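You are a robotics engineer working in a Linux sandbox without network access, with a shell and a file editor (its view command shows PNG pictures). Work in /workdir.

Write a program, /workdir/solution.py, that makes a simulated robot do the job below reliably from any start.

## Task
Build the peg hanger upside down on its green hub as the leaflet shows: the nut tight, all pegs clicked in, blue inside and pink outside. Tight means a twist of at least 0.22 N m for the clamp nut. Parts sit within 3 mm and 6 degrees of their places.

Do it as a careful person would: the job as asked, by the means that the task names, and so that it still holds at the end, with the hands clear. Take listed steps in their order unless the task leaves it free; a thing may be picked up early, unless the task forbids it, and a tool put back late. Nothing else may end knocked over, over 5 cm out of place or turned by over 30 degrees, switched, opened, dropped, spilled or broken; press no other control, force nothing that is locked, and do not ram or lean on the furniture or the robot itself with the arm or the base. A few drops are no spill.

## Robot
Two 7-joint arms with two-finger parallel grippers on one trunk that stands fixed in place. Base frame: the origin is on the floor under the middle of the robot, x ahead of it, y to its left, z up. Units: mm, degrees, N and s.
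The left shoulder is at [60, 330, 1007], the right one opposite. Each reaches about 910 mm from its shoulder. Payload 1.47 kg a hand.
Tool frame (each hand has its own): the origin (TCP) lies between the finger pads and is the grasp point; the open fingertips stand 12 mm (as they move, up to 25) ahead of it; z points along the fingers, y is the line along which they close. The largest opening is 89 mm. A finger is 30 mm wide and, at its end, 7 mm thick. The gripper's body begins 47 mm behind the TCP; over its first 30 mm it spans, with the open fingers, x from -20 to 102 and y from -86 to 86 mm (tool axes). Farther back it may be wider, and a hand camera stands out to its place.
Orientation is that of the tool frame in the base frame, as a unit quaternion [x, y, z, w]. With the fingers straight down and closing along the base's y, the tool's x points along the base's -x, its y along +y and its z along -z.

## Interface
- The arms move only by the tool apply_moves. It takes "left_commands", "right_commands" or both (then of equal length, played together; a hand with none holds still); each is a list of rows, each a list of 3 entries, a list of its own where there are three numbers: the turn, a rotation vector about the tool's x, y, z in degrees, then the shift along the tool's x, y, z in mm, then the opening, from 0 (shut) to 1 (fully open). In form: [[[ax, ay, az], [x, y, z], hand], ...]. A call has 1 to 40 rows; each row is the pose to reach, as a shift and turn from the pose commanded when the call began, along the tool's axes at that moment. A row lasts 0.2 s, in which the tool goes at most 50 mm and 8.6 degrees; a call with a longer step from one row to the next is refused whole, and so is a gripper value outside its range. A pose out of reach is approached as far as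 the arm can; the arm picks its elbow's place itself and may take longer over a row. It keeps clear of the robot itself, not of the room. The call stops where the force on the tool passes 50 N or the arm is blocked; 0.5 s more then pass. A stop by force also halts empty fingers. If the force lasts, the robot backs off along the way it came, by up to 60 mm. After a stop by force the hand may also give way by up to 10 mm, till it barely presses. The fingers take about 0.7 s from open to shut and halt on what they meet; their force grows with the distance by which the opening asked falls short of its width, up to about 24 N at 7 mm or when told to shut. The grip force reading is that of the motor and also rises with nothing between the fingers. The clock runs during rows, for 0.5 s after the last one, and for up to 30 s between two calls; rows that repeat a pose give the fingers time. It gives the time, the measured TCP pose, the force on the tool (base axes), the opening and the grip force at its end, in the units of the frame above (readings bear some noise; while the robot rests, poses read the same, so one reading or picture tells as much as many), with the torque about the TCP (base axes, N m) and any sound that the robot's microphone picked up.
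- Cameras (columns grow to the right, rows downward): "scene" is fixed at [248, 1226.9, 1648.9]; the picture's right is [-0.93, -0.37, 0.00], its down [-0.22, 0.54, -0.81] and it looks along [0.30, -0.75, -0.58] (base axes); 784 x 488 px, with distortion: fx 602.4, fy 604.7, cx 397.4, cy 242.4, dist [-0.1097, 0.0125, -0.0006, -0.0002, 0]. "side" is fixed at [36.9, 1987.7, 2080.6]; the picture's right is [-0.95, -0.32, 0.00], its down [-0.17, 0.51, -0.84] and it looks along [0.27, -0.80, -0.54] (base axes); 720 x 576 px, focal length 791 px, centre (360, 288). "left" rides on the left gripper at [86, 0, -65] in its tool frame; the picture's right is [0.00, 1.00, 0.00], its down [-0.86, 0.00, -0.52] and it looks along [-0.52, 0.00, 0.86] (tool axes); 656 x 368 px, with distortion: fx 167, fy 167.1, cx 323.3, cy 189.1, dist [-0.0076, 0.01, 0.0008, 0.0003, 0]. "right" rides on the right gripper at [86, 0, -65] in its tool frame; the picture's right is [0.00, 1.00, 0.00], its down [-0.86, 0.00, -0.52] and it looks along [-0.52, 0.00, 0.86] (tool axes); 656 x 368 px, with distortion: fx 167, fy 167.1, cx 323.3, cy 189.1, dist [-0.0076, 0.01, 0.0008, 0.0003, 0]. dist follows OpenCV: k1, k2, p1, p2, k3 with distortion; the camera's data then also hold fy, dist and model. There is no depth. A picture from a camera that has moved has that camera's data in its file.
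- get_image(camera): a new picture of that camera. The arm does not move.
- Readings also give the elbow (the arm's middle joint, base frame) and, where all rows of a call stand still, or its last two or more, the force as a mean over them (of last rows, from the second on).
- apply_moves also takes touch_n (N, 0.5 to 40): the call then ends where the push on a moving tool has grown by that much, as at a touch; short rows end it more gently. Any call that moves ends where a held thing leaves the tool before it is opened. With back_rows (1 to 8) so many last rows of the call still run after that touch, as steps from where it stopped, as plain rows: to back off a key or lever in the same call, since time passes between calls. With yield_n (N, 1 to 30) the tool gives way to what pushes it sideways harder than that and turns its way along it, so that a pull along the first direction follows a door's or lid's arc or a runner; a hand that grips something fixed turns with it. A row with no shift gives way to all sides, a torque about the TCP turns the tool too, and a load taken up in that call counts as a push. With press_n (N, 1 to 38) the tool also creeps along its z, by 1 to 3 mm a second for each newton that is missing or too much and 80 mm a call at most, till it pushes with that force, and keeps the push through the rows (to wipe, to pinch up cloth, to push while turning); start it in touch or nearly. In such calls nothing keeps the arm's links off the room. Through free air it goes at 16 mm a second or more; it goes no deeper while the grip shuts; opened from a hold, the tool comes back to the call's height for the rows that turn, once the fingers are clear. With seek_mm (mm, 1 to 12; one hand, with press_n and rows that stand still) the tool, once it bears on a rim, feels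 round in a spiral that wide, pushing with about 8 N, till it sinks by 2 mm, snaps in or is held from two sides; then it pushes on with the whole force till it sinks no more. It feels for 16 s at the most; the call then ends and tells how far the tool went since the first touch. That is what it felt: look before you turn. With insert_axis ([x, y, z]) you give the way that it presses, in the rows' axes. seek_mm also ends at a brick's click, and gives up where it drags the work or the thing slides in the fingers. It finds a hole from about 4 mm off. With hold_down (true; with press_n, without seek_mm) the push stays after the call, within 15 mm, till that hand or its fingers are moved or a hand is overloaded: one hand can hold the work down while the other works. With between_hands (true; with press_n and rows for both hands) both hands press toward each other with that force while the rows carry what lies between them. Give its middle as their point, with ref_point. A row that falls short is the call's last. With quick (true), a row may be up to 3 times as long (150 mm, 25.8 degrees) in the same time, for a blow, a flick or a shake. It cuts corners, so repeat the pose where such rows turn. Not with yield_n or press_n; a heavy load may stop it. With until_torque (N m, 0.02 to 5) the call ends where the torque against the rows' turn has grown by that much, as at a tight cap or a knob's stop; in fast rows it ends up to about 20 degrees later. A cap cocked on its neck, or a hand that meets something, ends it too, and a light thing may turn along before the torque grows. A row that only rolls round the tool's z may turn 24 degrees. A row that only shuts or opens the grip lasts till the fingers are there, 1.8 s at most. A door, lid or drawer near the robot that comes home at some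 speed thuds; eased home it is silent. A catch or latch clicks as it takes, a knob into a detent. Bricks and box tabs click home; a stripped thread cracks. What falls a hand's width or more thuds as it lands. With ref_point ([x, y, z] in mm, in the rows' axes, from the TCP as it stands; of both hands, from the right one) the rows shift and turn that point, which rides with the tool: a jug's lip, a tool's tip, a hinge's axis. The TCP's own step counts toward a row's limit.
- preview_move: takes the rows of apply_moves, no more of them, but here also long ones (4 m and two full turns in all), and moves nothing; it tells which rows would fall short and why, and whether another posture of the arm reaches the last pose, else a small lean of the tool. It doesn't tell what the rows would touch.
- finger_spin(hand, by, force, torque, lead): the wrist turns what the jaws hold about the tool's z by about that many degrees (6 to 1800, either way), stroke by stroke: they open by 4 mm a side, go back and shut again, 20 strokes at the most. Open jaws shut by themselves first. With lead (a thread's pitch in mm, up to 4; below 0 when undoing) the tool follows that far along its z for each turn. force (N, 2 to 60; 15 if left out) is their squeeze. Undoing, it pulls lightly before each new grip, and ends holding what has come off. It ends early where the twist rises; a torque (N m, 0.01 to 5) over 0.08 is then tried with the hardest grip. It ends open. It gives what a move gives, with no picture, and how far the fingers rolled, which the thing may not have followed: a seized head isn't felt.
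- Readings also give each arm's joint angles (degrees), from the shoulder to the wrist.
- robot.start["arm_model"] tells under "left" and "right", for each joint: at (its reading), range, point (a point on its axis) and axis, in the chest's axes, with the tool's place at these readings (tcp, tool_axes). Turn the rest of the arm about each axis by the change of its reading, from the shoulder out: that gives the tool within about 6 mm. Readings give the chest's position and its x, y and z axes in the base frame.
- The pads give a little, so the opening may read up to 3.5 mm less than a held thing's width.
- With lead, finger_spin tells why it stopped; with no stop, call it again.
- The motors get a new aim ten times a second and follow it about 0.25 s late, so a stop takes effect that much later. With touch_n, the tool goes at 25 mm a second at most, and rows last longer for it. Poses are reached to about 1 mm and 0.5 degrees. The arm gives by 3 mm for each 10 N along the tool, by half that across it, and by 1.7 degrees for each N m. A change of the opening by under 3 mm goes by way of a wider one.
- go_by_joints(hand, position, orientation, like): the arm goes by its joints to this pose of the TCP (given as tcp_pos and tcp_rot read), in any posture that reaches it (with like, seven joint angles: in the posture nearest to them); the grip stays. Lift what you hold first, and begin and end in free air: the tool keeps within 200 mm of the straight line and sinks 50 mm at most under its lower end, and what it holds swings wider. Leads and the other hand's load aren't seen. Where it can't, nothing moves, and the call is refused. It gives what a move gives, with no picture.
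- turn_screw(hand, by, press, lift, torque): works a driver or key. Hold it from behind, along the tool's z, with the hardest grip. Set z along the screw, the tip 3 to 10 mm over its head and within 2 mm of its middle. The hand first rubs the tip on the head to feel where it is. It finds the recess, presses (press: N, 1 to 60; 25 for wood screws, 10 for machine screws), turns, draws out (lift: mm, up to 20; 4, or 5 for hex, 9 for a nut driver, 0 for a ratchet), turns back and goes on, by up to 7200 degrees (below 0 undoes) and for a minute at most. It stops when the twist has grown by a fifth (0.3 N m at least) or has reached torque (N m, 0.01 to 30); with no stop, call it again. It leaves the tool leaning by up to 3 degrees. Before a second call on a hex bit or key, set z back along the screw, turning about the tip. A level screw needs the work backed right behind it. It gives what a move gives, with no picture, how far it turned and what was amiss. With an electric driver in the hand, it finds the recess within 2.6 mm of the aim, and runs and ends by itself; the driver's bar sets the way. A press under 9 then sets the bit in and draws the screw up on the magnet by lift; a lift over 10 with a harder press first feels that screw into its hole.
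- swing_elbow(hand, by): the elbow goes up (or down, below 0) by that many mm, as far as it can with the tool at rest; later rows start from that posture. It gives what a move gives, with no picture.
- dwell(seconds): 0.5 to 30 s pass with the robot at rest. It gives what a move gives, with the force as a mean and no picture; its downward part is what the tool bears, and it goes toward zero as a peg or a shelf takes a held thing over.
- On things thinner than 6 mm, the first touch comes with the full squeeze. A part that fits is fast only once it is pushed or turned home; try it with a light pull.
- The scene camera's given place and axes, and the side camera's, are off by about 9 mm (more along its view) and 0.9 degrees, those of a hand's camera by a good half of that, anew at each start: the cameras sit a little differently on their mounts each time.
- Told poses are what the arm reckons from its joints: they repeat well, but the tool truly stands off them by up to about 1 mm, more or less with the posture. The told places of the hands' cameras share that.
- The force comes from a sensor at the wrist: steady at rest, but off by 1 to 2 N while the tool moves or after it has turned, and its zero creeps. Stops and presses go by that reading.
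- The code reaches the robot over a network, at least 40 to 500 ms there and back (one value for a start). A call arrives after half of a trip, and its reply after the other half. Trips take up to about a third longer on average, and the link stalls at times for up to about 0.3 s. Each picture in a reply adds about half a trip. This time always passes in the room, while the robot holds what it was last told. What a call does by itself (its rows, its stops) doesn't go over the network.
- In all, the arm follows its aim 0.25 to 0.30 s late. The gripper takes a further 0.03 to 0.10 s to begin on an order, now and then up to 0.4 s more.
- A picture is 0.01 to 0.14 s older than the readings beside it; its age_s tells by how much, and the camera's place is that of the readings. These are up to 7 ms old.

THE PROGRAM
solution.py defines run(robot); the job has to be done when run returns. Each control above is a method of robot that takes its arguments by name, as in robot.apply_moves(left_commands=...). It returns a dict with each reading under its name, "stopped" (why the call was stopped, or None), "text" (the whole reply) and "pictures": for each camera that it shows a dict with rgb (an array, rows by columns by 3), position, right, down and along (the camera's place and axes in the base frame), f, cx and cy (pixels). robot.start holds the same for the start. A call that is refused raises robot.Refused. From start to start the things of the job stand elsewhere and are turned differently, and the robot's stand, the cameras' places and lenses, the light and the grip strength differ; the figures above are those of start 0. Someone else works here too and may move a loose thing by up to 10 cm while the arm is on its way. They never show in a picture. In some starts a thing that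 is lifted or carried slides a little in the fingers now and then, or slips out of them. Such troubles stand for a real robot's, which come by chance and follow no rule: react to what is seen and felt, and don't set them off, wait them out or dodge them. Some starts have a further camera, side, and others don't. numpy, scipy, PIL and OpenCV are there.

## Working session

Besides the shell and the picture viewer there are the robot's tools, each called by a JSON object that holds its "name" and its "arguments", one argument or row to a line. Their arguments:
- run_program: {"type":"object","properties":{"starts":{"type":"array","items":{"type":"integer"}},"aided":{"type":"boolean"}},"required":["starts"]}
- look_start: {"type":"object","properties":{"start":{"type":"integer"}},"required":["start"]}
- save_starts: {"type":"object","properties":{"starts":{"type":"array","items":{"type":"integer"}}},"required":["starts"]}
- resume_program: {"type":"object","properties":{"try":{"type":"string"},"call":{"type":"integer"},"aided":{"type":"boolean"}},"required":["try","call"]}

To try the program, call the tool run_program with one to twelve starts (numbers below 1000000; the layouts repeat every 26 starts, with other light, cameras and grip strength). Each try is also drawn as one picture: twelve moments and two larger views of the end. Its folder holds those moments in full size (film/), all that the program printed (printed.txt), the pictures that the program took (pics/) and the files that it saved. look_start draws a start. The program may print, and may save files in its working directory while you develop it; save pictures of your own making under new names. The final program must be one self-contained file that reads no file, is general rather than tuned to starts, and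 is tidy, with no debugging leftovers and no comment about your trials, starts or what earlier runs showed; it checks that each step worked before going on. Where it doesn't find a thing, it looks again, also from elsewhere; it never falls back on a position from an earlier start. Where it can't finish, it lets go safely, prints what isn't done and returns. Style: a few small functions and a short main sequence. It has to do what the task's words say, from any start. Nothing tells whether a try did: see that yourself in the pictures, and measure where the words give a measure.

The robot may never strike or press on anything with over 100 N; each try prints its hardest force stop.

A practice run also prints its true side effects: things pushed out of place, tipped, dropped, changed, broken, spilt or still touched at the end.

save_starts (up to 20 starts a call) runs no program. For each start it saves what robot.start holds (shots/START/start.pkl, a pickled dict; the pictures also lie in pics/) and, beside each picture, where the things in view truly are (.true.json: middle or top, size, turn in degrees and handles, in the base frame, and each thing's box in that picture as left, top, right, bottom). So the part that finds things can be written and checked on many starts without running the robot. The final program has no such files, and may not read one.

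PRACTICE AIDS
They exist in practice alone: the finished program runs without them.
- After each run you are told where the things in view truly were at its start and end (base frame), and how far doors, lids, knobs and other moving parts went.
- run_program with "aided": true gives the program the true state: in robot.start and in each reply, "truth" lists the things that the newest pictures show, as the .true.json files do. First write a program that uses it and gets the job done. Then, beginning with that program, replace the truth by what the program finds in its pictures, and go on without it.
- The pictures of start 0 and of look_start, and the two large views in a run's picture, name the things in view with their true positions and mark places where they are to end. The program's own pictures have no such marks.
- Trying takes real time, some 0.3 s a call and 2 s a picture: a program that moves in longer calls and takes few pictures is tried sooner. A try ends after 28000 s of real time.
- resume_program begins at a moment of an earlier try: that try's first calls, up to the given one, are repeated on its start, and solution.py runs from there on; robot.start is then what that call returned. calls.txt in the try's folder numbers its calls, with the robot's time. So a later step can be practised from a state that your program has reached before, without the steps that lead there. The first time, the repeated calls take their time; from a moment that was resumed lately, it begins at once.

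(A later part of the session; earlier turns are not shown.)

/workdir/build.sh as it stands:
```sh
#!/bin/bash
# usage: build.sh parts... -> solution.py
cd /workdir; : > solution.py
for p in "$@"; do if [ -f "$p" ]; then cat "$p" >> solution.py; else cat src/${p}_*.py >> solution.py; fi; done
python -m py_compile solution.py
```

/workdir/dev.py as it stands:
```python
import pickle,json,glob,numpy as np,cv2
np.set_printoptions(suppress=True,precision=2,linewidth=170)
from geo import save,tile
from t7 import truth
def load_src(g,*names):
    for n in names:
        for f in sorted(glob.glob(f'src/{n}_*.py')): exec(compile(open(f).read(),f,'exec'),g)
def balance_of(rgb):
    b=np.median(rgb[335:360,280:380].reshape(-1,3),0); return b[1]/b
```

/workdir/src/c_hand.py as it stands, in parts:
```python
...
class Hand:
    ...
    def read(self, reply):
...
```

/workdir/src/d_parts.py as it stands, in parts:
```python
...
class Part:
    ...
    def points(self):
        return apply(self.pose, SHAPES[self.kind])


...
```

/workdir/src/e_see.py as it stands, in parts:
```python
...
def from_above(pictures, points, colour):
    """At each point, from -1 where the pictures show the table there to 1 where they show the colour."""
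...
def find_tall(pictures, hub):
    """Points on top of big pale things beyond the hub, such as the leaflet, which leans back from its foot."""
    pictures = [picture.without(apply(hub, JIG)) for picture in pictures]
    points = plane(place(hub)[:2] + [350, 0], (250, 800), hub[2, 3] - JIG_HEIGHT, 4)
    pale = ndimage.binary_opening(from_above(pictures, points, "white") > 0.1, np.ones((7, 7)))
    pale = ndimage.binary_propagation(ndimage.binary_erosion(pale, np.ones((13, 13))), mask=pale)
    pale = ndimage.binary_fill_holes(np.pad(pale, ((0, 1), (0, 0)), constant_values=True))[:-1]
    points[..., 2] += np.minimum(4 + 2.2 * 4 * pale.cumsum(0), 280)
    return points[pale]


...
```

```bash
cd /workdir && cat src/h_steps.py tmp/spy.py
```

```text
# ---------------------------------------------------------------- steps

TIGHT, PITCH = 0.3, 1.25


def take(bench, pick):
    """Takes a last look at a part, grasps it and lifts it into free air."""
    hand, part, kind = pick.hand, pick.part, KINDS[pick.part.kind]
    bench.travel(hand, shift(z=RISE) @ pick.route[0], shift(z=kind.hover) @ pick.route[0], opening=pick.opening)
    seen, met = measure([bench.hide(hand.picture(), part)], part.pose, part.kind, kind.spread)
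    note("last look", part.kind, unscrew(inv(part.pose) @ seen), met, part=seen, kind=part.kind)
    if not is_there(met):
        raise Trouble(f"the {part.name} isn't where it was")
    route, part.pose = seen @ inv(part.pose) @ pick.route, seen
    if hand.move(shift(z=kind.hover - 8) @ route[0], route[0], step=4, touch_n=5):
        raise Trouble("the fingers met something on their way down")
    hand.move(opening=0)
    if abs(hand.width - kind.width) > 3.5:
        hand.move(opening=max(pick.opening, hand.width + 10))
        raise Trouble(f"the fingers didn't get hold of the {part.name}")
    hand.held, hand.grip = part, pick.grip @ screw(unscrew(inv(route[0]) @ hand.pose) * [1, 0, 1, 0, 1, 0])
    if hand.move(*route[1:], step=10):
        raise Trouble(f"the {part.name} caught on something")


def let_go(hand):
    kind, hand.held = KINDS[hand.held.kind], None
    hand.move(opening=kind.opening)
    hand.move(shift(z=kind.clear) @ hand.pose, step=15)


def check_grip(bench, hand, picture):
    """Measures anew how the held part sits between the pads."""
    part, pads, picture = hand.held, hand.pose @ shift(z=15), bench.hide(picture, hand.held)
    if part.kind == "arm":
        guesses = [part.pose @ shift(way) for way in (0, -6, 6)] + [pads @ turn(Y, dip) @ inv(pads) @ part.pose for dip in both_ways(5, 10, 15)]
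        seen, met = best_fit([picture], guesses, part.kind, (3, 1, 1, 0, 1, 1), pads)
        note("in hand", unscrew(inv(pads) @ seen @ inv(part.pose) @ pads), met, part=seen, kind="arm")
        hand.grip, part.pose = inv(seen) @ hand.pose, seen
    else:
        note("in hand", part.kind, part=part.pose, kind=part.kind)


def sight(bench, hand, tool, target):
    """The nearest pose over the tool's goal from which the camera sees past the fingers to a target."""
    def lean(points):
        return bearing((points - place(CAMERA))[..., [2, 0]] * [1, -1])

    tops, body = bench.heights(hand.held), hand.body()
    for up, back in sorted(itertools.product((25, 40, 55, 90), range(0, 61, 10)), key=sum):
        poses = np.array([shift(*-way * ring(bearing(tool[:3, 0]))[:2], up) @ tool for way in (back, 0)])
        if (lean(apply(inv(poses[0]), target)) < lean(body[body[:, 2] > -46]).min() - 5
                and hand.reaches(poses).all() and tops.room(poses, body) > 3):
            return poses
    return [shift(z=KINDS[hand.held.kind].clear) @ tool] * 2


def aim_at_hub(bench, hand, goal, offset):
    """Brings the held part just over its goal and measures both; gives the tool's pose that would seat it."""
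    kind, tool = KINDS[hand.held.kind], goal.host.pose @ offset @ hand.grip
    bench.travel(hand, shift(z=kind.clear) @ tool, shift(z=min(kind.clear, 20)) @ tool)
    picture = hand.picture()
    check_grip(bench, hand, picture)
    hub, met = measure([bench.hide(picture, goal.host)], goal.host.pose, "hub", (0.7, 0.7, 0, 0, 0, 0))
    note("host", unscrew(inv(goal.host.pose) @ hub), met)
    return hub @ offset @ hand.grip


def aim_at_socket(bench, hand, goal, offset):
    """Measures a socket from close by and brings the held peg over it; gives the tool's pose that would seat it."""
    socket = goal.host.pose @ goal.offset
    look, above = sight(bench, hand, goal.host.pose @ offset @ hand.grip, apply(socket, STEM * Z))
    bench.travel(hand, look)
    picture = hand.picture()
    check_grip(bench, hand, picture)
    seen, met = best_fit([bench.hide(picture, goal.host)], [socket @ shift(y=way) for way in (0, 3, -3, 6, -6)], "socket", (2, 2, 0, 0, 0, 0))
    note("socket", unscrew(inv(socket) @ seen), met, place(look) - place(goal.host.pose @ offset @ hand.grip))
    if met[0] > 0.5:
        goal.host.pose = seen @ inv(goal.offset)
    tool = goal.host.pose @ offset @ hand.grip
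    hand.move(above, shift(z=15) @ tool, step=10)
    return tool


def over(hand, tool):
    return hand.pose[2, 3] - tool[2, 3]


def seat_arm(bench, hand, goal, offset):
    """Lowers the arm's root hole onto its pin."""
    tool = aim_at_hub(bench, hand, goal, offset)
    hand.move(shift(z=14) @ tool, shift(z=-1) @ tool, step=2, touch_n=3)
    if over(hand, tool) > 2.5:
        hand.press(3, seek_mm=3)
    if over(hand, tool) > 2.5:
        return False
    hand.move(tool, step=1)
    return True


def seat_nut(bench, hand, goal, offset):
    """Sets the nut on the stud and screws it down till it is tight."""
    tool = aim_at_hub(bench, hand, goal, offset)
    hand.move(shift(z=14) @ tool, tool, step=2, touch_n=3)
    if over(hand, tool) > 10.5:
        hand.press(3, seek_mm=3)
    if over(hand, tool) > 10.5:
        return False
    nut, hand.held = hand.held, None
    for _ in range(7):
        hand.read(hand.robot.finger_spin(hand=hand.name, by=720, force=20, torque=TIGHT, lead=PITCH))
        if "rose to the torque" in hand.text:
            hand.held = nut
            return True
    raise Trouble("the nut doesn't get tight")


def seat_peg(bench, hand, goal, offset):
    """Pushes the peg into its socket till it clicks."""
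    tool = aim_at_socket(bench, hand, goal, offset)
    hand.move(shift(z=11) @ tool, shift(z=-5) @ tool, step=1, touch_n=5)
    if "snap" not in hand.text and over(hand, tool) > 4:
        hand.press(4, seek_mm=3)
    for force in (7, 12):
        if "snap" not in hand.text and over(hand, tool) < 4:
            hand.press(force, rest=5)
    return "snap" in hand.text


SEAT = {"arm": seat_arm, "nut": seat_nut, "blue": seat_peg, "pink": seat_peg}


def set_aside(bench, hand, goals=()):
    """Puts the held part down, a peg into the rack, where it can be taken with a better grip."""
    part, spot = hand.held, free_spot(bench, hand, goals)
    if spot is None:
        raise Trouble(f"there is no room to put the {part.name} down")
    bench.travel(hand, shift(z=RISE) @ spot @ hand.grip, shift(z=20) @ spot @ hand.grip)
    check_grip(bench, hand, hand.picture())
    tool = spot @ hand.grip
    hand.move(shift(z=13) @ tool, shift(z=-6) @ tool, step=2, touch_n=3)
    if part.kind in SOCKETS and over(hand, tool) > 4:
        hand.press(3, seek_mm=5)
    part.pose = spot
    let_go(hand)


def sits(bench, part, pictures):
    """Measures a mounted part, which may have turned a little with the hub; tells whether it is in its place."""
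    hub = bench.hub.pose
    guesses = hub @ turn(Z, [0, 2.5, -2.5]) @ inv(hub) @ part.pose
    spread = {"arm": (1, 1, 1, 0, 0, 1), "nut": (1, 1, 2, 0, 0, 0)}.get(part.kind, (1, 1, 0, 0, 0, 0))
    seen, met = best_fit([bench.hide(picture, part) for picture in pictures], guesses, part.kind, spread)
    note("sits", part.kind, len(pictures), unscrew(inv(part.pose) @ seen), met, part=seen, kind=part.kind)
    if not is_there(met) or seen[2, 3] > part.pose[2, 3] + 3.5:
        return False
    part.pose = shift(z=part.pose[2, 3] - seen[2, 3]) @ seen
    return True


def inspect(bench, parts):
    """Looks at mounted parts from several sides; those that aren't in their places count as loose again."""
    for views in CHECK_VIEWS:
        hand = min(bench.hands, key=lambda hand: apart(hand.pose, bench.hub.pose))
        pictures = [bench.view(hand, place(bench.hub.pose), *view) for view in views]
        parts = [part for part in parts if not sits(bench, part, pictures)]
        if not parts:
            return
    for part in parts:
        part.mounted = False
    raise Trouble(f"a {parts[0].name} isn't in its place")


def deliver(bench, hand, goal, offset):
    """Seats the held part at its goal, lets go and looks whether it sits there."""
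    part = hand.held
    for _ in range(3):
        if SEAT[part.kind](bench, hand, goal, offset):
            part.pose, part.mounted = goal.host.pose @ offset, True
            let_go(hand)
            return sits(bench, part, [hand.picture()]) or inspect(bench, [part])
        hand.move(shift(z=20) @ hand.pose, step=10)
    raise Trouble(f"the {part.name} doesn't go into its place")


def empty_hands(bench):
    for hand in bench.hands:
        if hand.held:
            try:
                set_aside(bench, hand)
            except Trouble as trouble:
                print(f"While putting a part down: {trouble}.")


def mount(bench, name, goals):
    """Fills all the goals with loose parts of one kind."""
    for _ in range(len(goals) + 7):
        mounted = [part for part in bench.parts if part.mounted]
        vacant = [goal for goal in goals if not any(part.kind == name and apart(part.pose, goal.host.pose @ goal.offset) < 14 for part in mounted)]
        try:
            if not vacant:
                return inspect(bench, mounted)
            pick, goal, offset = next_move(bench, name, vacant)
            note("PLAN", name, pick=pick, goal=None if offset is None else goal.host.pose @ offset)
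            take(bench, pick)
            if offset is None:
                set_aside(bench, pick.hand, vacant)
            else:
                deliver(bench, pick.hand, goal, offset)
        except Trouble as trouble:
            print(f"Looking again: {trouble}.")
            note("TROUBLE", trouble)
            empty_hands(bench)
            bench.survey()
            note("survey", parts=bench.parts)
    raise Trouble(f"a {NAMES[name]} couldn't be fitted")


def build(bench):
    bench.survey(bench.find_hub())
    note("survey", unscrew(bench.hub.pose), [hand.mount for hand in bench.hands], parts=bench.parts)
    mount(bench, "arm", [Goal(bench.hub, spoke @ shift(PIN_RADIUS), [(0, 0)]) for spoke in SPOKES])
    arms = [part for part in bench.parts if part.mounted]
    mount(bench, "nut", [Goal(bench.hub, shift(z=ARM_TOP), [(abs(yaw) / 90, yaw) for yaw in range(-180, 180, 15)])])
    turns = [(abs(yaw) / 3, yaw + side) for yaw in both_ways(0, 20, 45, 70) for side in (0, 180)]
    for colour, along in SOCKETS.items():
        mount(bench, colour, [Goal(arm, shift(along, 0, BOSS_TOP - STEM), turns) for arm in arms])


def run(robot):
    bench = Bench(robot)
    try:
        build(bench)
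        print("The peg hanger is built.")
    except (Trouble, robot.Refused) as trouble:
        missing = {name: count - sum(part.mounted and part.kind == name for part in bench.parts) for name, count in COUNTS.items()}
        print(f"Stopped: {trouble}. Not fitted:", ", ".join(f"{count} x {NAMES[name]}" for name, count in missing.items() if count))
        empty_hands(bench)
    bench.park(*bench.hands)

import pickle, time as _time, traceback
np.set_printoptions(suppress=True, precision=1, linewidth=200)
class Spy:
    """dev only: logs every call"""
    KNOWN = ('t:', 'left_', 'right_', 'chest', 'left joints', 'right joints')
    def __init__(s, robot):
        s.robot, s.start, s.n, s.out, s.pics, s.Refused = robot, robot.start, 0, open('trace.txt', 'w'), [], robot.Refused
        s.clock = _time.process_time(); s.truth = None; s.states = []; s.last = robot.start
    def note(s, *a): print('   #', *a, file=s.out, flush=True)
    def __getattr__(s, name):
        def call(**k):
            cpu = _time.process_time() - s.clock
            hand = k.get('hand') or k.get('camera') or ('left' if 'left_commands' in k else 'right')
            rows = k.get(hand + '_commands')
            opts = {a: np.round(b, 2).tolist() for a, b in k.items() if a not in ('hand', 'camera', 'orientation', 'like', 'insert_axis', 'position') and 'commands' not in a}
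            try: r = getattr(s.robot, name)(**k)
            except Exception as e:
                print('REFUSED', name, hand, k.get('position'), opts, e, file=s.out, flush=True); raise
            s.n += 1
            if name == 'get_image':
                s.truth = r.get('truth')
                s.pics.append(dict(n=s.n, hand=hand, pic=r['pictures'][hand], truth=r.get('truth'), state=_state()))
                print(s.n, 'pic', hand, len(s.pics) - 1, f'cpu {cpu:.1f}' if cpu > 1 else '', file=s.out, flush=True)
            else:
                extra = [l.split('; the commanded')[0].replace('the force on the tool changed by as much as was asked', 'TOUCH')[:200] for l in r['text'].split('\n') if not l.startswith(s.KNOWN)]
                print(s.n, r.get('t'), name[:5], hand[0], f'{len(rows)}r' if rows else '', opts or '', r.get(hand + '_tcp_pos'), 'F', r.get(hand + '_ft_force'), 'w', r.get(hand + '_grip_width'), extra or '', f'cpu {cpu:.1f}' if cpu > 1 else '', file=s.out, flush=True)
            s.clock = _time.process_time()
            return r
        return call
BENCH = []
_init = Bench.__init__
def _init2(s, robot): _init(s, robot); BENCH.append(s)
Bench.__init__ = _init2
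def _state():
    if not BENCH: return None
    b = BENCH[0]
    return dict(hub=b.hub and b.hub.pose, table=b.table, parts=[(p.kind, p.pose.copy(), p.mounted) for p in b.parts],
                hands=[dict(pose=h.pose, width=h.width, mount=h.mount, balance=h.balance, grip=h.grip, held=b.parts.index(h.held) if h.held in b.parts else None) for h in b.hands])
def _err(pose, kind):
    if not SPY.truth: return ''
    name, c = {'arm': ('hanger arm', (66.5, 0, 7)), 'nut': ('clamp nut', (0, 0, 11))}.get(kind, ('swivel peg', (0, 0, 40.3)))
    c = apply(pose, c); th = [t for t in SPY.truth if t['name'] == name]
    if not th: return 'no truth'
    t = min(th, key=lambda t: np.linalg.norm(c - t['centre']))
    return f"ERR {c - t['centre']} yaw {(bearing(pose[:3, 0]) - t.get('yaw', 0) + 180) % 360 - 180:.1f} tilt {t.get('tilt')}"
def note(*a, part=None, kind=None, pick=None, goal=None, parts=None):
    a = [np.round(x, 2).tolist() if isinstance(x, np.ndarray) else x for x in a]
    if part is not None: a.append(_err(part, kind))
    if pick is not None:
        k = KINDS[pick.part.kind]; g = pick.grip; f = g @ shift(z=k.back)
        a += [pick.hand.name, 'at', place(pick.part.pose), 'grip', place(f), 'tilt', round(np.degrees(np.arcsin(g[0, 2]))), 'side', int(g[0, 0] < 0) * 180, 'slant', unscrew(pick.route[0] @ inv(pick.part.pose @ g))[3:], 'exit', place(pick.route[2]) - place(pick.route[1]), 'goal', None if goal is None else np.r_[place(goal), bearing(goal[:3, 0])]]
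    if parts is not None: a += ['\n     ' + '; '.join(f"{p.kind} {np.r_[place(p.pose)[:2], bearing(p.pose[:3, 0])].round().astype(int).tolist()}" for p in parts if not p.mounted)]
    SPY.note(*a)
_run = run
def run(robot):
    global SPY
    SPY = Spy(robot)
    try: _run(SPY)
    except Exception: SPY.note(traceback.format_exc()); raise
    finally:
        if BENCH: pickle.dump(dict(fixed=BENCH[0].fixed.astype(np.float32), tall=getattr(BENCH[0], 'tall', None), outline=BENCH[0].outline), open('fixed.pkl', 'wb'))
        pickle.dump(SPY.pics, open('pics.pkl', 'wb'))
```

```bash
cd /workdir && cat rep.py t35.py t33.py t34.py; ls runs | tail -30; ls runs/016_start0
```

```text
# replay helper: pictures of a run with the program's state at that moment
from dev import *
load_src(globals(),'a','b','c','d','e','f','g')
def note(*a,**k): pass
load_src(globals(),'h')
from off import overlay as _o
import off,time
class FH: pass
class Run:
    def __init__(s,name):
        s.dir='runs/'+name; s.P=pickle.load(open(s.dir+'/pics.pkl','rb')); s.F=pickle.load(open(s.dir+'/fixed.pkl','rb'))
        s.final=s.P[-1]['state']
    def at(s,i):
        p=s.P[i]; st=p['state']; k=int(p['hand']=='right'); h=FH(); h.__dict__.update(st['hands'][k]); h.name=p['hand']
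        h.balance,h.mount=s.final['hands'][k]['balance'],s.final['hands'][k]['mount']
        b=Bench.__new__(Bench); b.hub=Part('hub',s.final['hub']); b.table=s.final['table']; b.fixed=s.F['fixed']; b.tall=s.F['tall']; b.outline=s.F['outline']; b.parts=[]
        for kind,pose,m in st['parts']: q=Part(kind,pose); q.mounted=m; b.parts.append(q)
        h.held=None if h.held is None else b.parts[h.held]
        return b,h,Picture(p['pic'],h),p['truth']
def overlay(p,items,k=3,box=None,reach=1.2):
    off.PIECES,off.find_edges=PIECES,find_edges
    return _o(p,items,k,box,reach)
from rep import *
import sys
ims=[]
for name in sys.argv[1:]:
    r=Run(name); A=[r.at(i) for i in range(4)]; hub=A[0][0].hub.pose; P=[a[2] for a in A]
    tall=find_tall(P,hub); pts=plane(place(hub)[:2]+[350,300],(300,450),720,4); H=Heights(tall,720)
    im=np.dstack([from_above([p.without(apply(hub,JIG)) for p in P],pts,'white')*.5+.5,np.zeros(pts.shape[:2]),np.clip((H.map[H.cells(pts)]-720)/200+.3*(H.map[H.cells(pts)]>720),0,1)])
    ims.append(cv2.resize((im[::-1,::-1]*255).astype(np.uint8),None,fx=2,fy=2))
save('tmp/a.png',tile(ims,4))
# planner dry run on the state of a real run (after its first survey, re-surveyed offline)
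from rep import *
import t22,sys
def bench_from(name):
    r=Run(name); s=int(name.split('start')[1])%26
    A=[r.at(i) for i in list(range(4))+[4,5,10,11,12,17]+list(range(18,26))]; b0=A[-1][0]
    class R: start=pickle.load(open(f'shots/{s}/start.pkl','rb'))
    R.start.setdefault('stopped',None); R.start.setdefault('text','')
    b=Bench(R); b.set_hub(b0.hub.pose,[a[2] for a in A[:4]])
    global TABLE_VIEWS
    import rep; rep.TABLE_VIEWS[:]=[[]]
    b.survey([a[2] for a in A]); return b
if __name__=='__main__':
  for name in sys.argv[2:]:
    b=bench_from(name); t=time.time(); line=f'{name} {place(b.hub.pose)[:2].round()} {[len(b.loose(k)) for k in COUNTS]}'
    for k in list(COUNTS)[:int(sys.argv[1])]:
        goals=[Goal(*g) for g in t22.goals_of(b,k)]; line+=' |'
        for _ in range(9):
            if not goals: break
            try: pick,goal,off=next_move(b,k,goals)
            except Trouble as e: line+=' FAIL'; break
            line+=' '+t22.desc(pick); h=pick.hand
            if off is None:
                h.held,h.grip,h.pose=pick.part,pick.grip,pick.route[-1]; pick.part.pose=h.pose@inv(h.grip); p=free_spot(b,h,goals); h.held=None
                if p is None: line+='NOSPOT'; break
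                pick.part.pose=p; line+=f'>{(place(p)-place(b.hub.pose))[:2].round()}'
            else:
                pick.part.pose=goal.host.pose@off; pick.part.mounted=True; goals=[g for g in goals if g is not goal]
    print(line,f'{time.time()-t:.0f}s',flush=True)
from t33 import *
b=bench_from('016_start12'); part=min(b.loose('arm'),key=lambda p:apart(p.pose,shift(719,48)))
b.parts=[p for p in b.parts if p.kind!='arm' or p is part]
kind=KINDS['arm']; tops=b.heights(part); h=b.hands[0]; out=[]
for roll in (-20,-15,-10,-5,0,5,10,15,20):
  for sw,op in ((0,24),(0,28),(15,36),(-15,36),(30,48),(-30,48)):
    picks=kind.picks(part.pose,sw,roll,op); ok=h.reaches(picks,RISE)
    r=[(round(float(tops.room(picks[i],gripper(op))),1),i) for i in np.flatnonzero(ok)]
    r.sort(reverse=True)
    if r and r[0][0]>-3:
        print(roll,sw,op,[(a,int(kind.frames[i][0,3]),int(round(np.degrees(np.arcsin(kind.grips[i][0,2])))),int(kind.grips[i][0,0]<0), way_out(h,part,picks[i],kind.grips[i],gripper(op),tops,b.heights(part,under=45)) is not None) for a,i in r[:4] if a>-3])
im=np.clip((tops.map-720)*2.5,0,255).astype(np.uint8); im=np.dstack([im]*3); c=tops.cells(part.points()); im[c]=(255,0,0)
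save('tmp/a.png',cv2.resize(im[230:460,380:640][::-1,::-1],None,fx=4,fy=4,interpolation=cv2.INTER_NEAREST))
004_start0
005_start0
005_start11
005_start12
005_start22
005_start3
005_start7
006_start0
007_start0
008_start0
009_start0
010_start0
011_start0
012_start0
013_start0
014_start0
015_start0
016_start0
016_start1
016_start11
016_start12
016_start16
016_start2
016_start20
016_start22
016_start23
016_start3
016_start7
016_start9
017_start7
calls.txt
film
film.png
fixed.pkl
pics
pics.pkl
printed.txt
solution.py
trace.txt
```

View /workdir/start0/pics/000_scene.png

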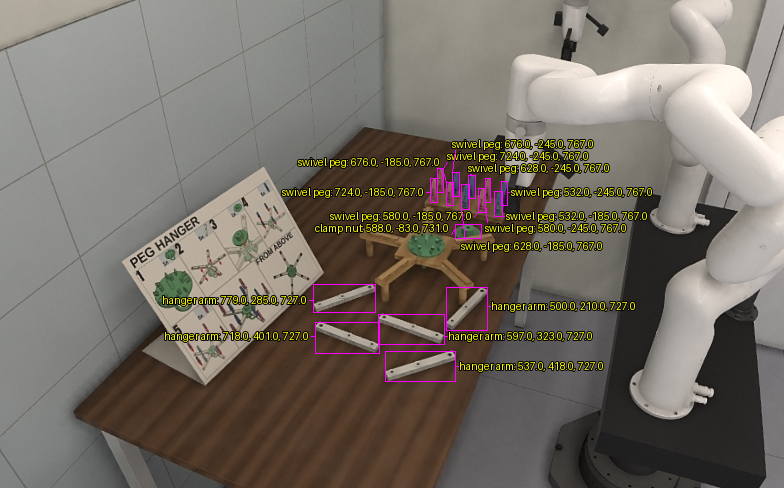

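```bash
cd /workdir && export OMP_NUM_THREADS=1 && python - <<'E'
s=open('src/e_see.py').read()
old=s[s.index('    pale = ndimage.binary_opening(from_above(pictures, points, "white") > 0.1'):s.index('    pale = ndimage.binary_propagation')]
new='''    image = from_above(pictures, points, "white")
    nearest_seen = ndimage.distance_transform_edt(image == 0, return_distances=False, return_indices=True)
    pale = ndimage.binary_opening(image[tuple(nearest_seen)] > 0.1, np.ones((7, 7)))
'''
open('src/e_see.py','w').write(s.replace(old,new))
E
python t35.py 016_start{0,1,2,3,7,9,11,12,16,20,22,23}
```

```text
(no output)
```

View /workdir/tmp/a.png

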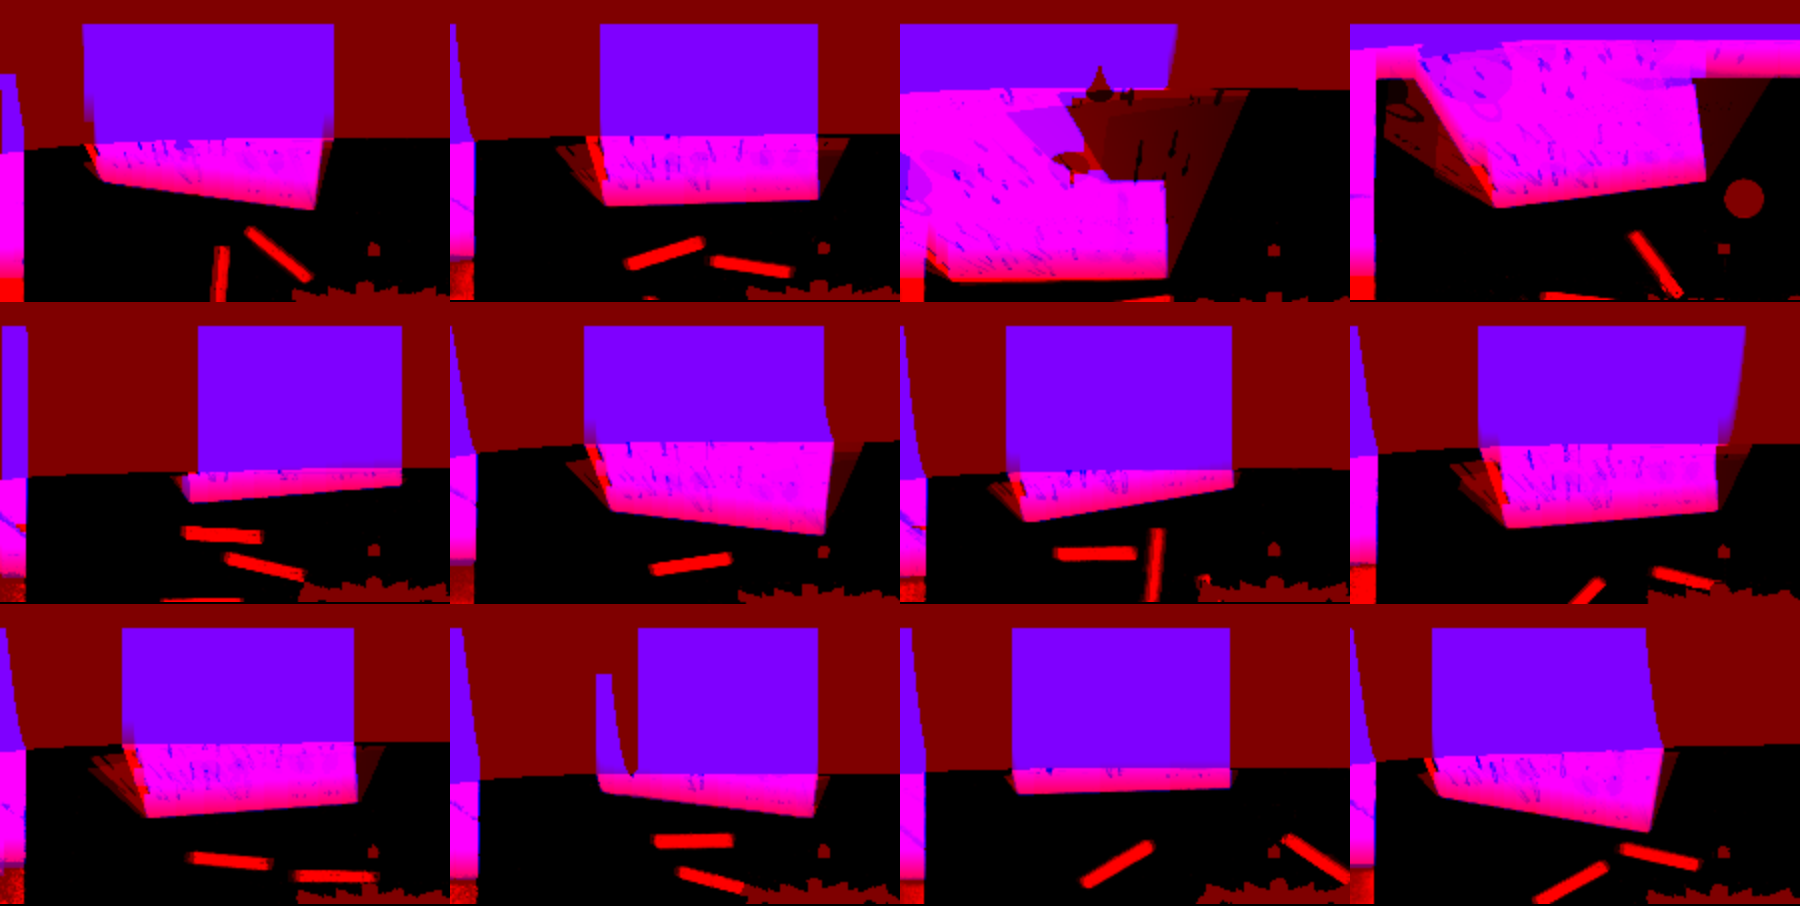

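```bash
cd /workdir && export OMP_NUM_THREADS=1 && python - <<'E'
s=open('src/e_see.py').read()
old=s[s.index('    pale = ndimage.binary_propagation'):s.index('    points[..., 2] += np.minimum(4')]
new='''    pale = np.maximum.accumulate(ndimage.binary_propagation(ndimage.binary_erosion(pale, np.ones((13, 13))), mask=pale))
'''
open('src/e_see.py','w').write(s.replace(old,new))
E
(python t33.py 2 016_start{0,1,2,3,7,9} > tmp/o1.txt 2>&1 &) ; python t33.py 2 016_start{11,12,16,20,22,23} > tmp/o2.txt 2>&1; sleep 20; cat tmp/o1.txt tmp/o2.txt; cat t22.py | head -30
```

```text
016_start0 [642. 100.] [5, 1, 5, 5] | l102x20 l52 l52 l52 l52 | l6 10s
016_start1 [643.  50.] [5, 1, 5, 5] | l52x20 l42t12 l52t12 l52 l52 | l6 16s
016_start2 [542.   0.] [5, 1, 5, 5] | l82 l52 l52 l52 l52 | l6 7s
016_start3 [443.  51.] [5, 1, 5, 5] | l52r5x20 l72 r52 l52 l52t12 | l6 11s
016_start7 [693.   0.] [5, 1, 5, 5] | l52t24 l52r10 l52 l52t48w34r3 l52t24 | l12t20>[-120.  180.] l6 11s
016_start9 [643. 151.] [5, 1, 5, 5] | l52 l52 l52 l52 l52 | l12t20>[-120. -180.] l6 9s
016_start11 [693.   1.] [5, 1, 5, 5] | l112r10x120 l52t12 l72t24 l52t36w-30 l52 | r6 8s
016_start12 [643.  51.] [5, 1, 5, 5] | l142t58w15x40 l52t12x40 l52 l52 l52 | l6 13s
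016_start16 [643.  51.] [5, 1, 5, 5] | l52t24w11r9x40 l52 l52 l52 l42 | l6 8s
016_start20 [693. 100.] [5, 1, 5, 5] | l72 l52t12x60 l52t12 l52t36w-33r4 l52t12 | l6 20s
016_start22 [693. -50.] [5, 1, 5, 5] | r62t24 l42x20 l52t24 r52t24 l52 | r6 11s
016_start23 [642.  51.] [5, 1, 5, 5] | l52r5 l52 l42 l52 l52 | l14t30>[-120.  180.] l6 11s
# offline dry run of the planner on true layouts
from dev import *
load_src(globals(),'a','b','c','d','e','f','g')
import time,sys
COL='blue blue pink blue blue blue pink pink pink pink'.split()  # by (x, y): near first, right row first
COL=['blue','blue','pink','pink','blue','blue','blue','pink','pink','pink']
def bench_of(s):
    class R: start=pickle.load(open(f'shots/{s}/start.pkl','rb'))
    R.start.setdefault('stopped',None); R.start.setdefault('text','')
    b=Bench(R); th,h=truth(s); hub=flat(h[0]+.5,h[1],793.5); b.hub,b.table=Part('hub',hub),720.
    for t in th:
        c=t['centre']
        if t['name']=='hanger arm': b.parts.append(Part('arm',flat(c[0],c[1],720,t['yaw'])@shift(-66.5)))
        if t['name']=='clamp nut': b.parts.append(Part('nut',flat(c[0],c[1],720)))
    pg=sorted({tuple(t['centre'][:2]) for t in th if t['name']=='swivel peg'}); rc=place(hub)[:2]-[14.5,315]
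    for k,(dx,dy) in enumerate(itertools.product(range(-96,97,48),(-30,30))): b.parts.append(Part(COL[k],flat(rc[0]+dx,rc[1]+dy,727)))
    pad=solid((-32,32,-32,32,0,16))
    b.fixed=np.concatenate([apply(hub,JIG)]+[pad+[*place(p.pose)[:2],720] for p in b.parts if p.kind in SOCKETS])
    x,y=place(hub)[:2]; b.outline=np.float32([[x-220,y-620],[x+450,y-620],[x+450,y+680],[x-220,y+680]])[:,None]
    return b
def goals_of(b,name):
    if name=='arm': return [Goal(b.hub,k@shift(PIN_RADIUS),[(0,0)]) for k in SPOKES]
    if name=='nut': return [Goal(b.hub,shift(z=12),[(abs(y)/90,y) for y in range(-180,180,15)])]
    return [Goal(p,shift(SOCKETS[name],0,5.5),[(abs(y)/3,y+h) for y in both_ways(0,20,45,70) for h in(0,180)]) for p in b.parts if p.kind=='arm']
def desc(pick):
    k=KINDS[pick.part.kind]; g=pick.grip; f=g@shift(z=k.back); tilt=np.degrees(np.arccos(np.clip(-g[2,2],-1,1)))
    d=unscrew(pick.route[0]@inv(pick.part.pose@g))[3:]; ex=apart(pick.route[1],pick.route[2])
    return f"{pick.hand.name[0]}{f[0 if pick.part.kind=='arm' else 2,3]:.0f}"+(f"t{tilt:.0f}" if tilt>1 else '')+(f"w{d[2]:.0f}" if abs(d[2])>5 and pick.part.kind!='nut' else '')+(f"r{np.hypot(*d[:2]):.0f}" if np.hypot(*d[:2])>1 else '')+(f"x{ex:.0f}" if ex else '')
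if __name__=='__main__':
  for s in map(int,sys.argv[1:]):
```

```bash
cd /workdir && ./build.sh a b c d e f g h tmp/spy.py
```

```text
(no output)
```

{"name": "run_program", "arguments": {
  "starts": [4,13],
  "aided": true
}}

```text
start 4: the program ran to its end; ended at 1197 s after 540 calls; force stops 0; side effects: none; picture: runs/018_start4/film.png
truly, at the start (base frame, mm): hanger arm middle [574.0, 166.0, 727.0], turned -161.0 degrees; hanger arm middle [802.0, 331.0, 727.0], turned -113.0 degrees; hanger arm middle [784.0, 102.0, 727.0], turned 129.0 degrees; hanger arm middle [461.0, 100.0, 727.0], turned -99.0 degrees; hanger arm middle [683.0, 301.0, 727.0], turned -97.0 degrees; swivel peg middle [532.0, -285.0, 767.0], turned 0.0 degrees; swivel peg middle [580.0, -285.0, 767.0], turned 0.0 degrees; swivel peg middle [628.0, -345.0, 767.0], turned 0.0 degrees; swivel peg middle [676.0, -285.0, 767.0], turned 0.0 degrees; swivel peg middle [532.0, -345.0, 767.0], turned 0.0 degrees; swivel peg middle [724.0, -345.0, 767.0], turned 0.0 degrees; swivel peg middle [628.0, -285.0, 767.0], turned 0.0 degrees; swivel peg middle [724.0, -285.0, 767.0], turned 0.0 degrees; swivel peg middle [676.0, -345.0, 767.0], turned 0.0 degrees; swivel peg middle [580.0, -345.0, 767.0], turned 0.0 degrees; clamp nut middle [519.0, -198.0, 731.0], turned -16.0 degrees
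truly, at the end (base frame, mm): hanger arm middle [674.0, -88.0, 801.0], turned -70.0 degrees; hanger arm middle [567.0, 54.0, 801.0], turned 145.0 degrees; hanger arm middle [569.0, -56.0, 801.0], turned -142.0 degrees; hanger arm middle [736.0, 2.0, 801.0], turned 1.0 degrees; hanger arm middle [670.0, 90.0, 801.0], turned 73.0 degrees; swivel peg middle [532.0, -285.0, 767.0], turned 0.0 degrees; swivel peg middle [580.0, -285.0, 767.0], turned 0.0 degrees; swivel peg middle [628.0, -345.0, 767.0], turned 0.0 degrees; swivel peg middle [676.0, -285.0, 767.0], turned 0.0 degrees; swivel peg middle [532.0, -345.0, 767.0], turned 0.0 degrees; swivel peg middle [724.0, -345.0, 767.0], turned 0.0 degrees; swivel peg middle [628.0, -285.0, 767.0], turned 0.0 degrees; swivel peg middle [724.0, -285.0, 767.0], turned 0.0 degrees; swivel peg middle [676.0, -345.0, 767.0], turned 0.0 degrees; swivel peg middle [580.0, -345.0, 767.0], turned 0.0 degrees; clamp nut middle [643.0, 0.0, 817.0], turned -19.0 degrees
Looking again: a clamp nut isn't in its place.
Looking again: no clamp nut is found within reach.
Looking again: no clamp nut is found within reach.
Looking again: no clamp nut is found within reach.
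Looking again: no clamp nut is found within reach.
Looking again: no clamp nut is found within reach.
Looking again: no clamp nut is found within reach.
Stopped: a clamp nut couldn't be fitted. Not fitted: 1 x clamp nut, 5 x blue peg, 5 x pink peg

start 13: the program ran to its end; ended at 1394 s after 570 calls; force stops 0; side effects: none; picture: runs/018_start13/film.png
truly, at the start (base frame, mm): hanger arm middle [530.0, 357.0, 727.0], turned 120.0 degrees; hanger arm middle [771.0, 404.0, 727.0], turned 93.0 degrees; hanger arm middle [613.0, 464.0, 727.0], turned 91.0 degrees; hanger arm middle [670.0, 496.0, 727.0], turned 92.0 degrees; hanger arm middle [720.0, 459.0, 727.0], turned 84.0 degrees; swivel peg middle [532.0, -135.0, 767.0], turned 0.0 degrees; swivel peg middle [580.0, -135.0, 767.0], turned 0.0 degrees; swivel peg middle [628.0, -195.0, 767.0], turned 0.0 degrees; swivel peg middle [676.0, -135.0, 767.0], turned 0.0 degrees; swivel peg middle [532.0, -195.0, 767.0], turned 0.0 degrees; swivel peg middle [724.0, -195.0, 767.0], turned 0.0 degrees; swivel peg middle [628.0, -135.0, 767.0], turned 0.0 degrees; swivel peg middle [724.0, -135.0, 767.0], turned 0.0 degrees; swivel peg middle [676.0, -195.0, 767.0], turned 0.0 degrees; swivel peg middle [580.0, -195.0, 767.0], turned 0.0 degrees; clamp nut middle [572.0, -345.0, 731.0], turned -118.0 degrees
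truly, at the end (base frame, mm): hanger arm middle [675.0, 63.0, 801.0], turned -70.0 degrees; hanger arm middle [669.0, 241.0, 801.0], turned 75.0 degrees; hanger arm middle [569.0, 94.0, 801.0], turned -142.0 degrees; hanger arm middle [566.0, 203.0, 801.0], turned 146.0 degrees; hanger arm middle [736.0, 154.0, 801.0], turned 2.0 degrees; swivel peg middle [532.0, -135.0, 767.0], turned 0.0 degrees; swivel peg middle [577.0, -144.0, 768.0], turned -1.0 degrees; swivel peg middle [641.0, -236.0, 735.0], turned 92.0 degrees; swivel peg middle [676.0, -134.0, 767.0], turned -20.0 degrees; swivel peg middle [532.0, -195.0, 767.0], turned 0.0 degrees; swivel peg middle [724.0, -195.0, 767.0], turned 0.0 degrees; swivel peg middle [664.0, -145.0, 743.0], turned -114.0 degrees; swivel peg middle [724.0, -135.0, 767.0], turned 0.0 degrees; swivel peg middle [678.0, -203.0, 768.0], turned 1.0 degrees; swivel peg middle [580.0, -195.0, 767.0], turned 0.0 degrees; clamp nut middle [643.0, 150.0, 817.0], turned -135.0 degrees
Looking again: the hanger arm isn't where it was.
Looking again: a clamp nut isn't in its place.
Looking again: no clamp nut is found within reach.
Looking again: no clamp nut is found within reach.
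Looking again: no clamp nut is found within reach.
Looking again: no clamp nut is found within reach.
Looking again: no clamp nut is found within reach.
Looking again: no clamp nut is found within reach.
Stopped: a clamp nut couldn't be fitted. Not fitted: 1 x clamp nut, 5 x blue peg, 5 x pink peg
```

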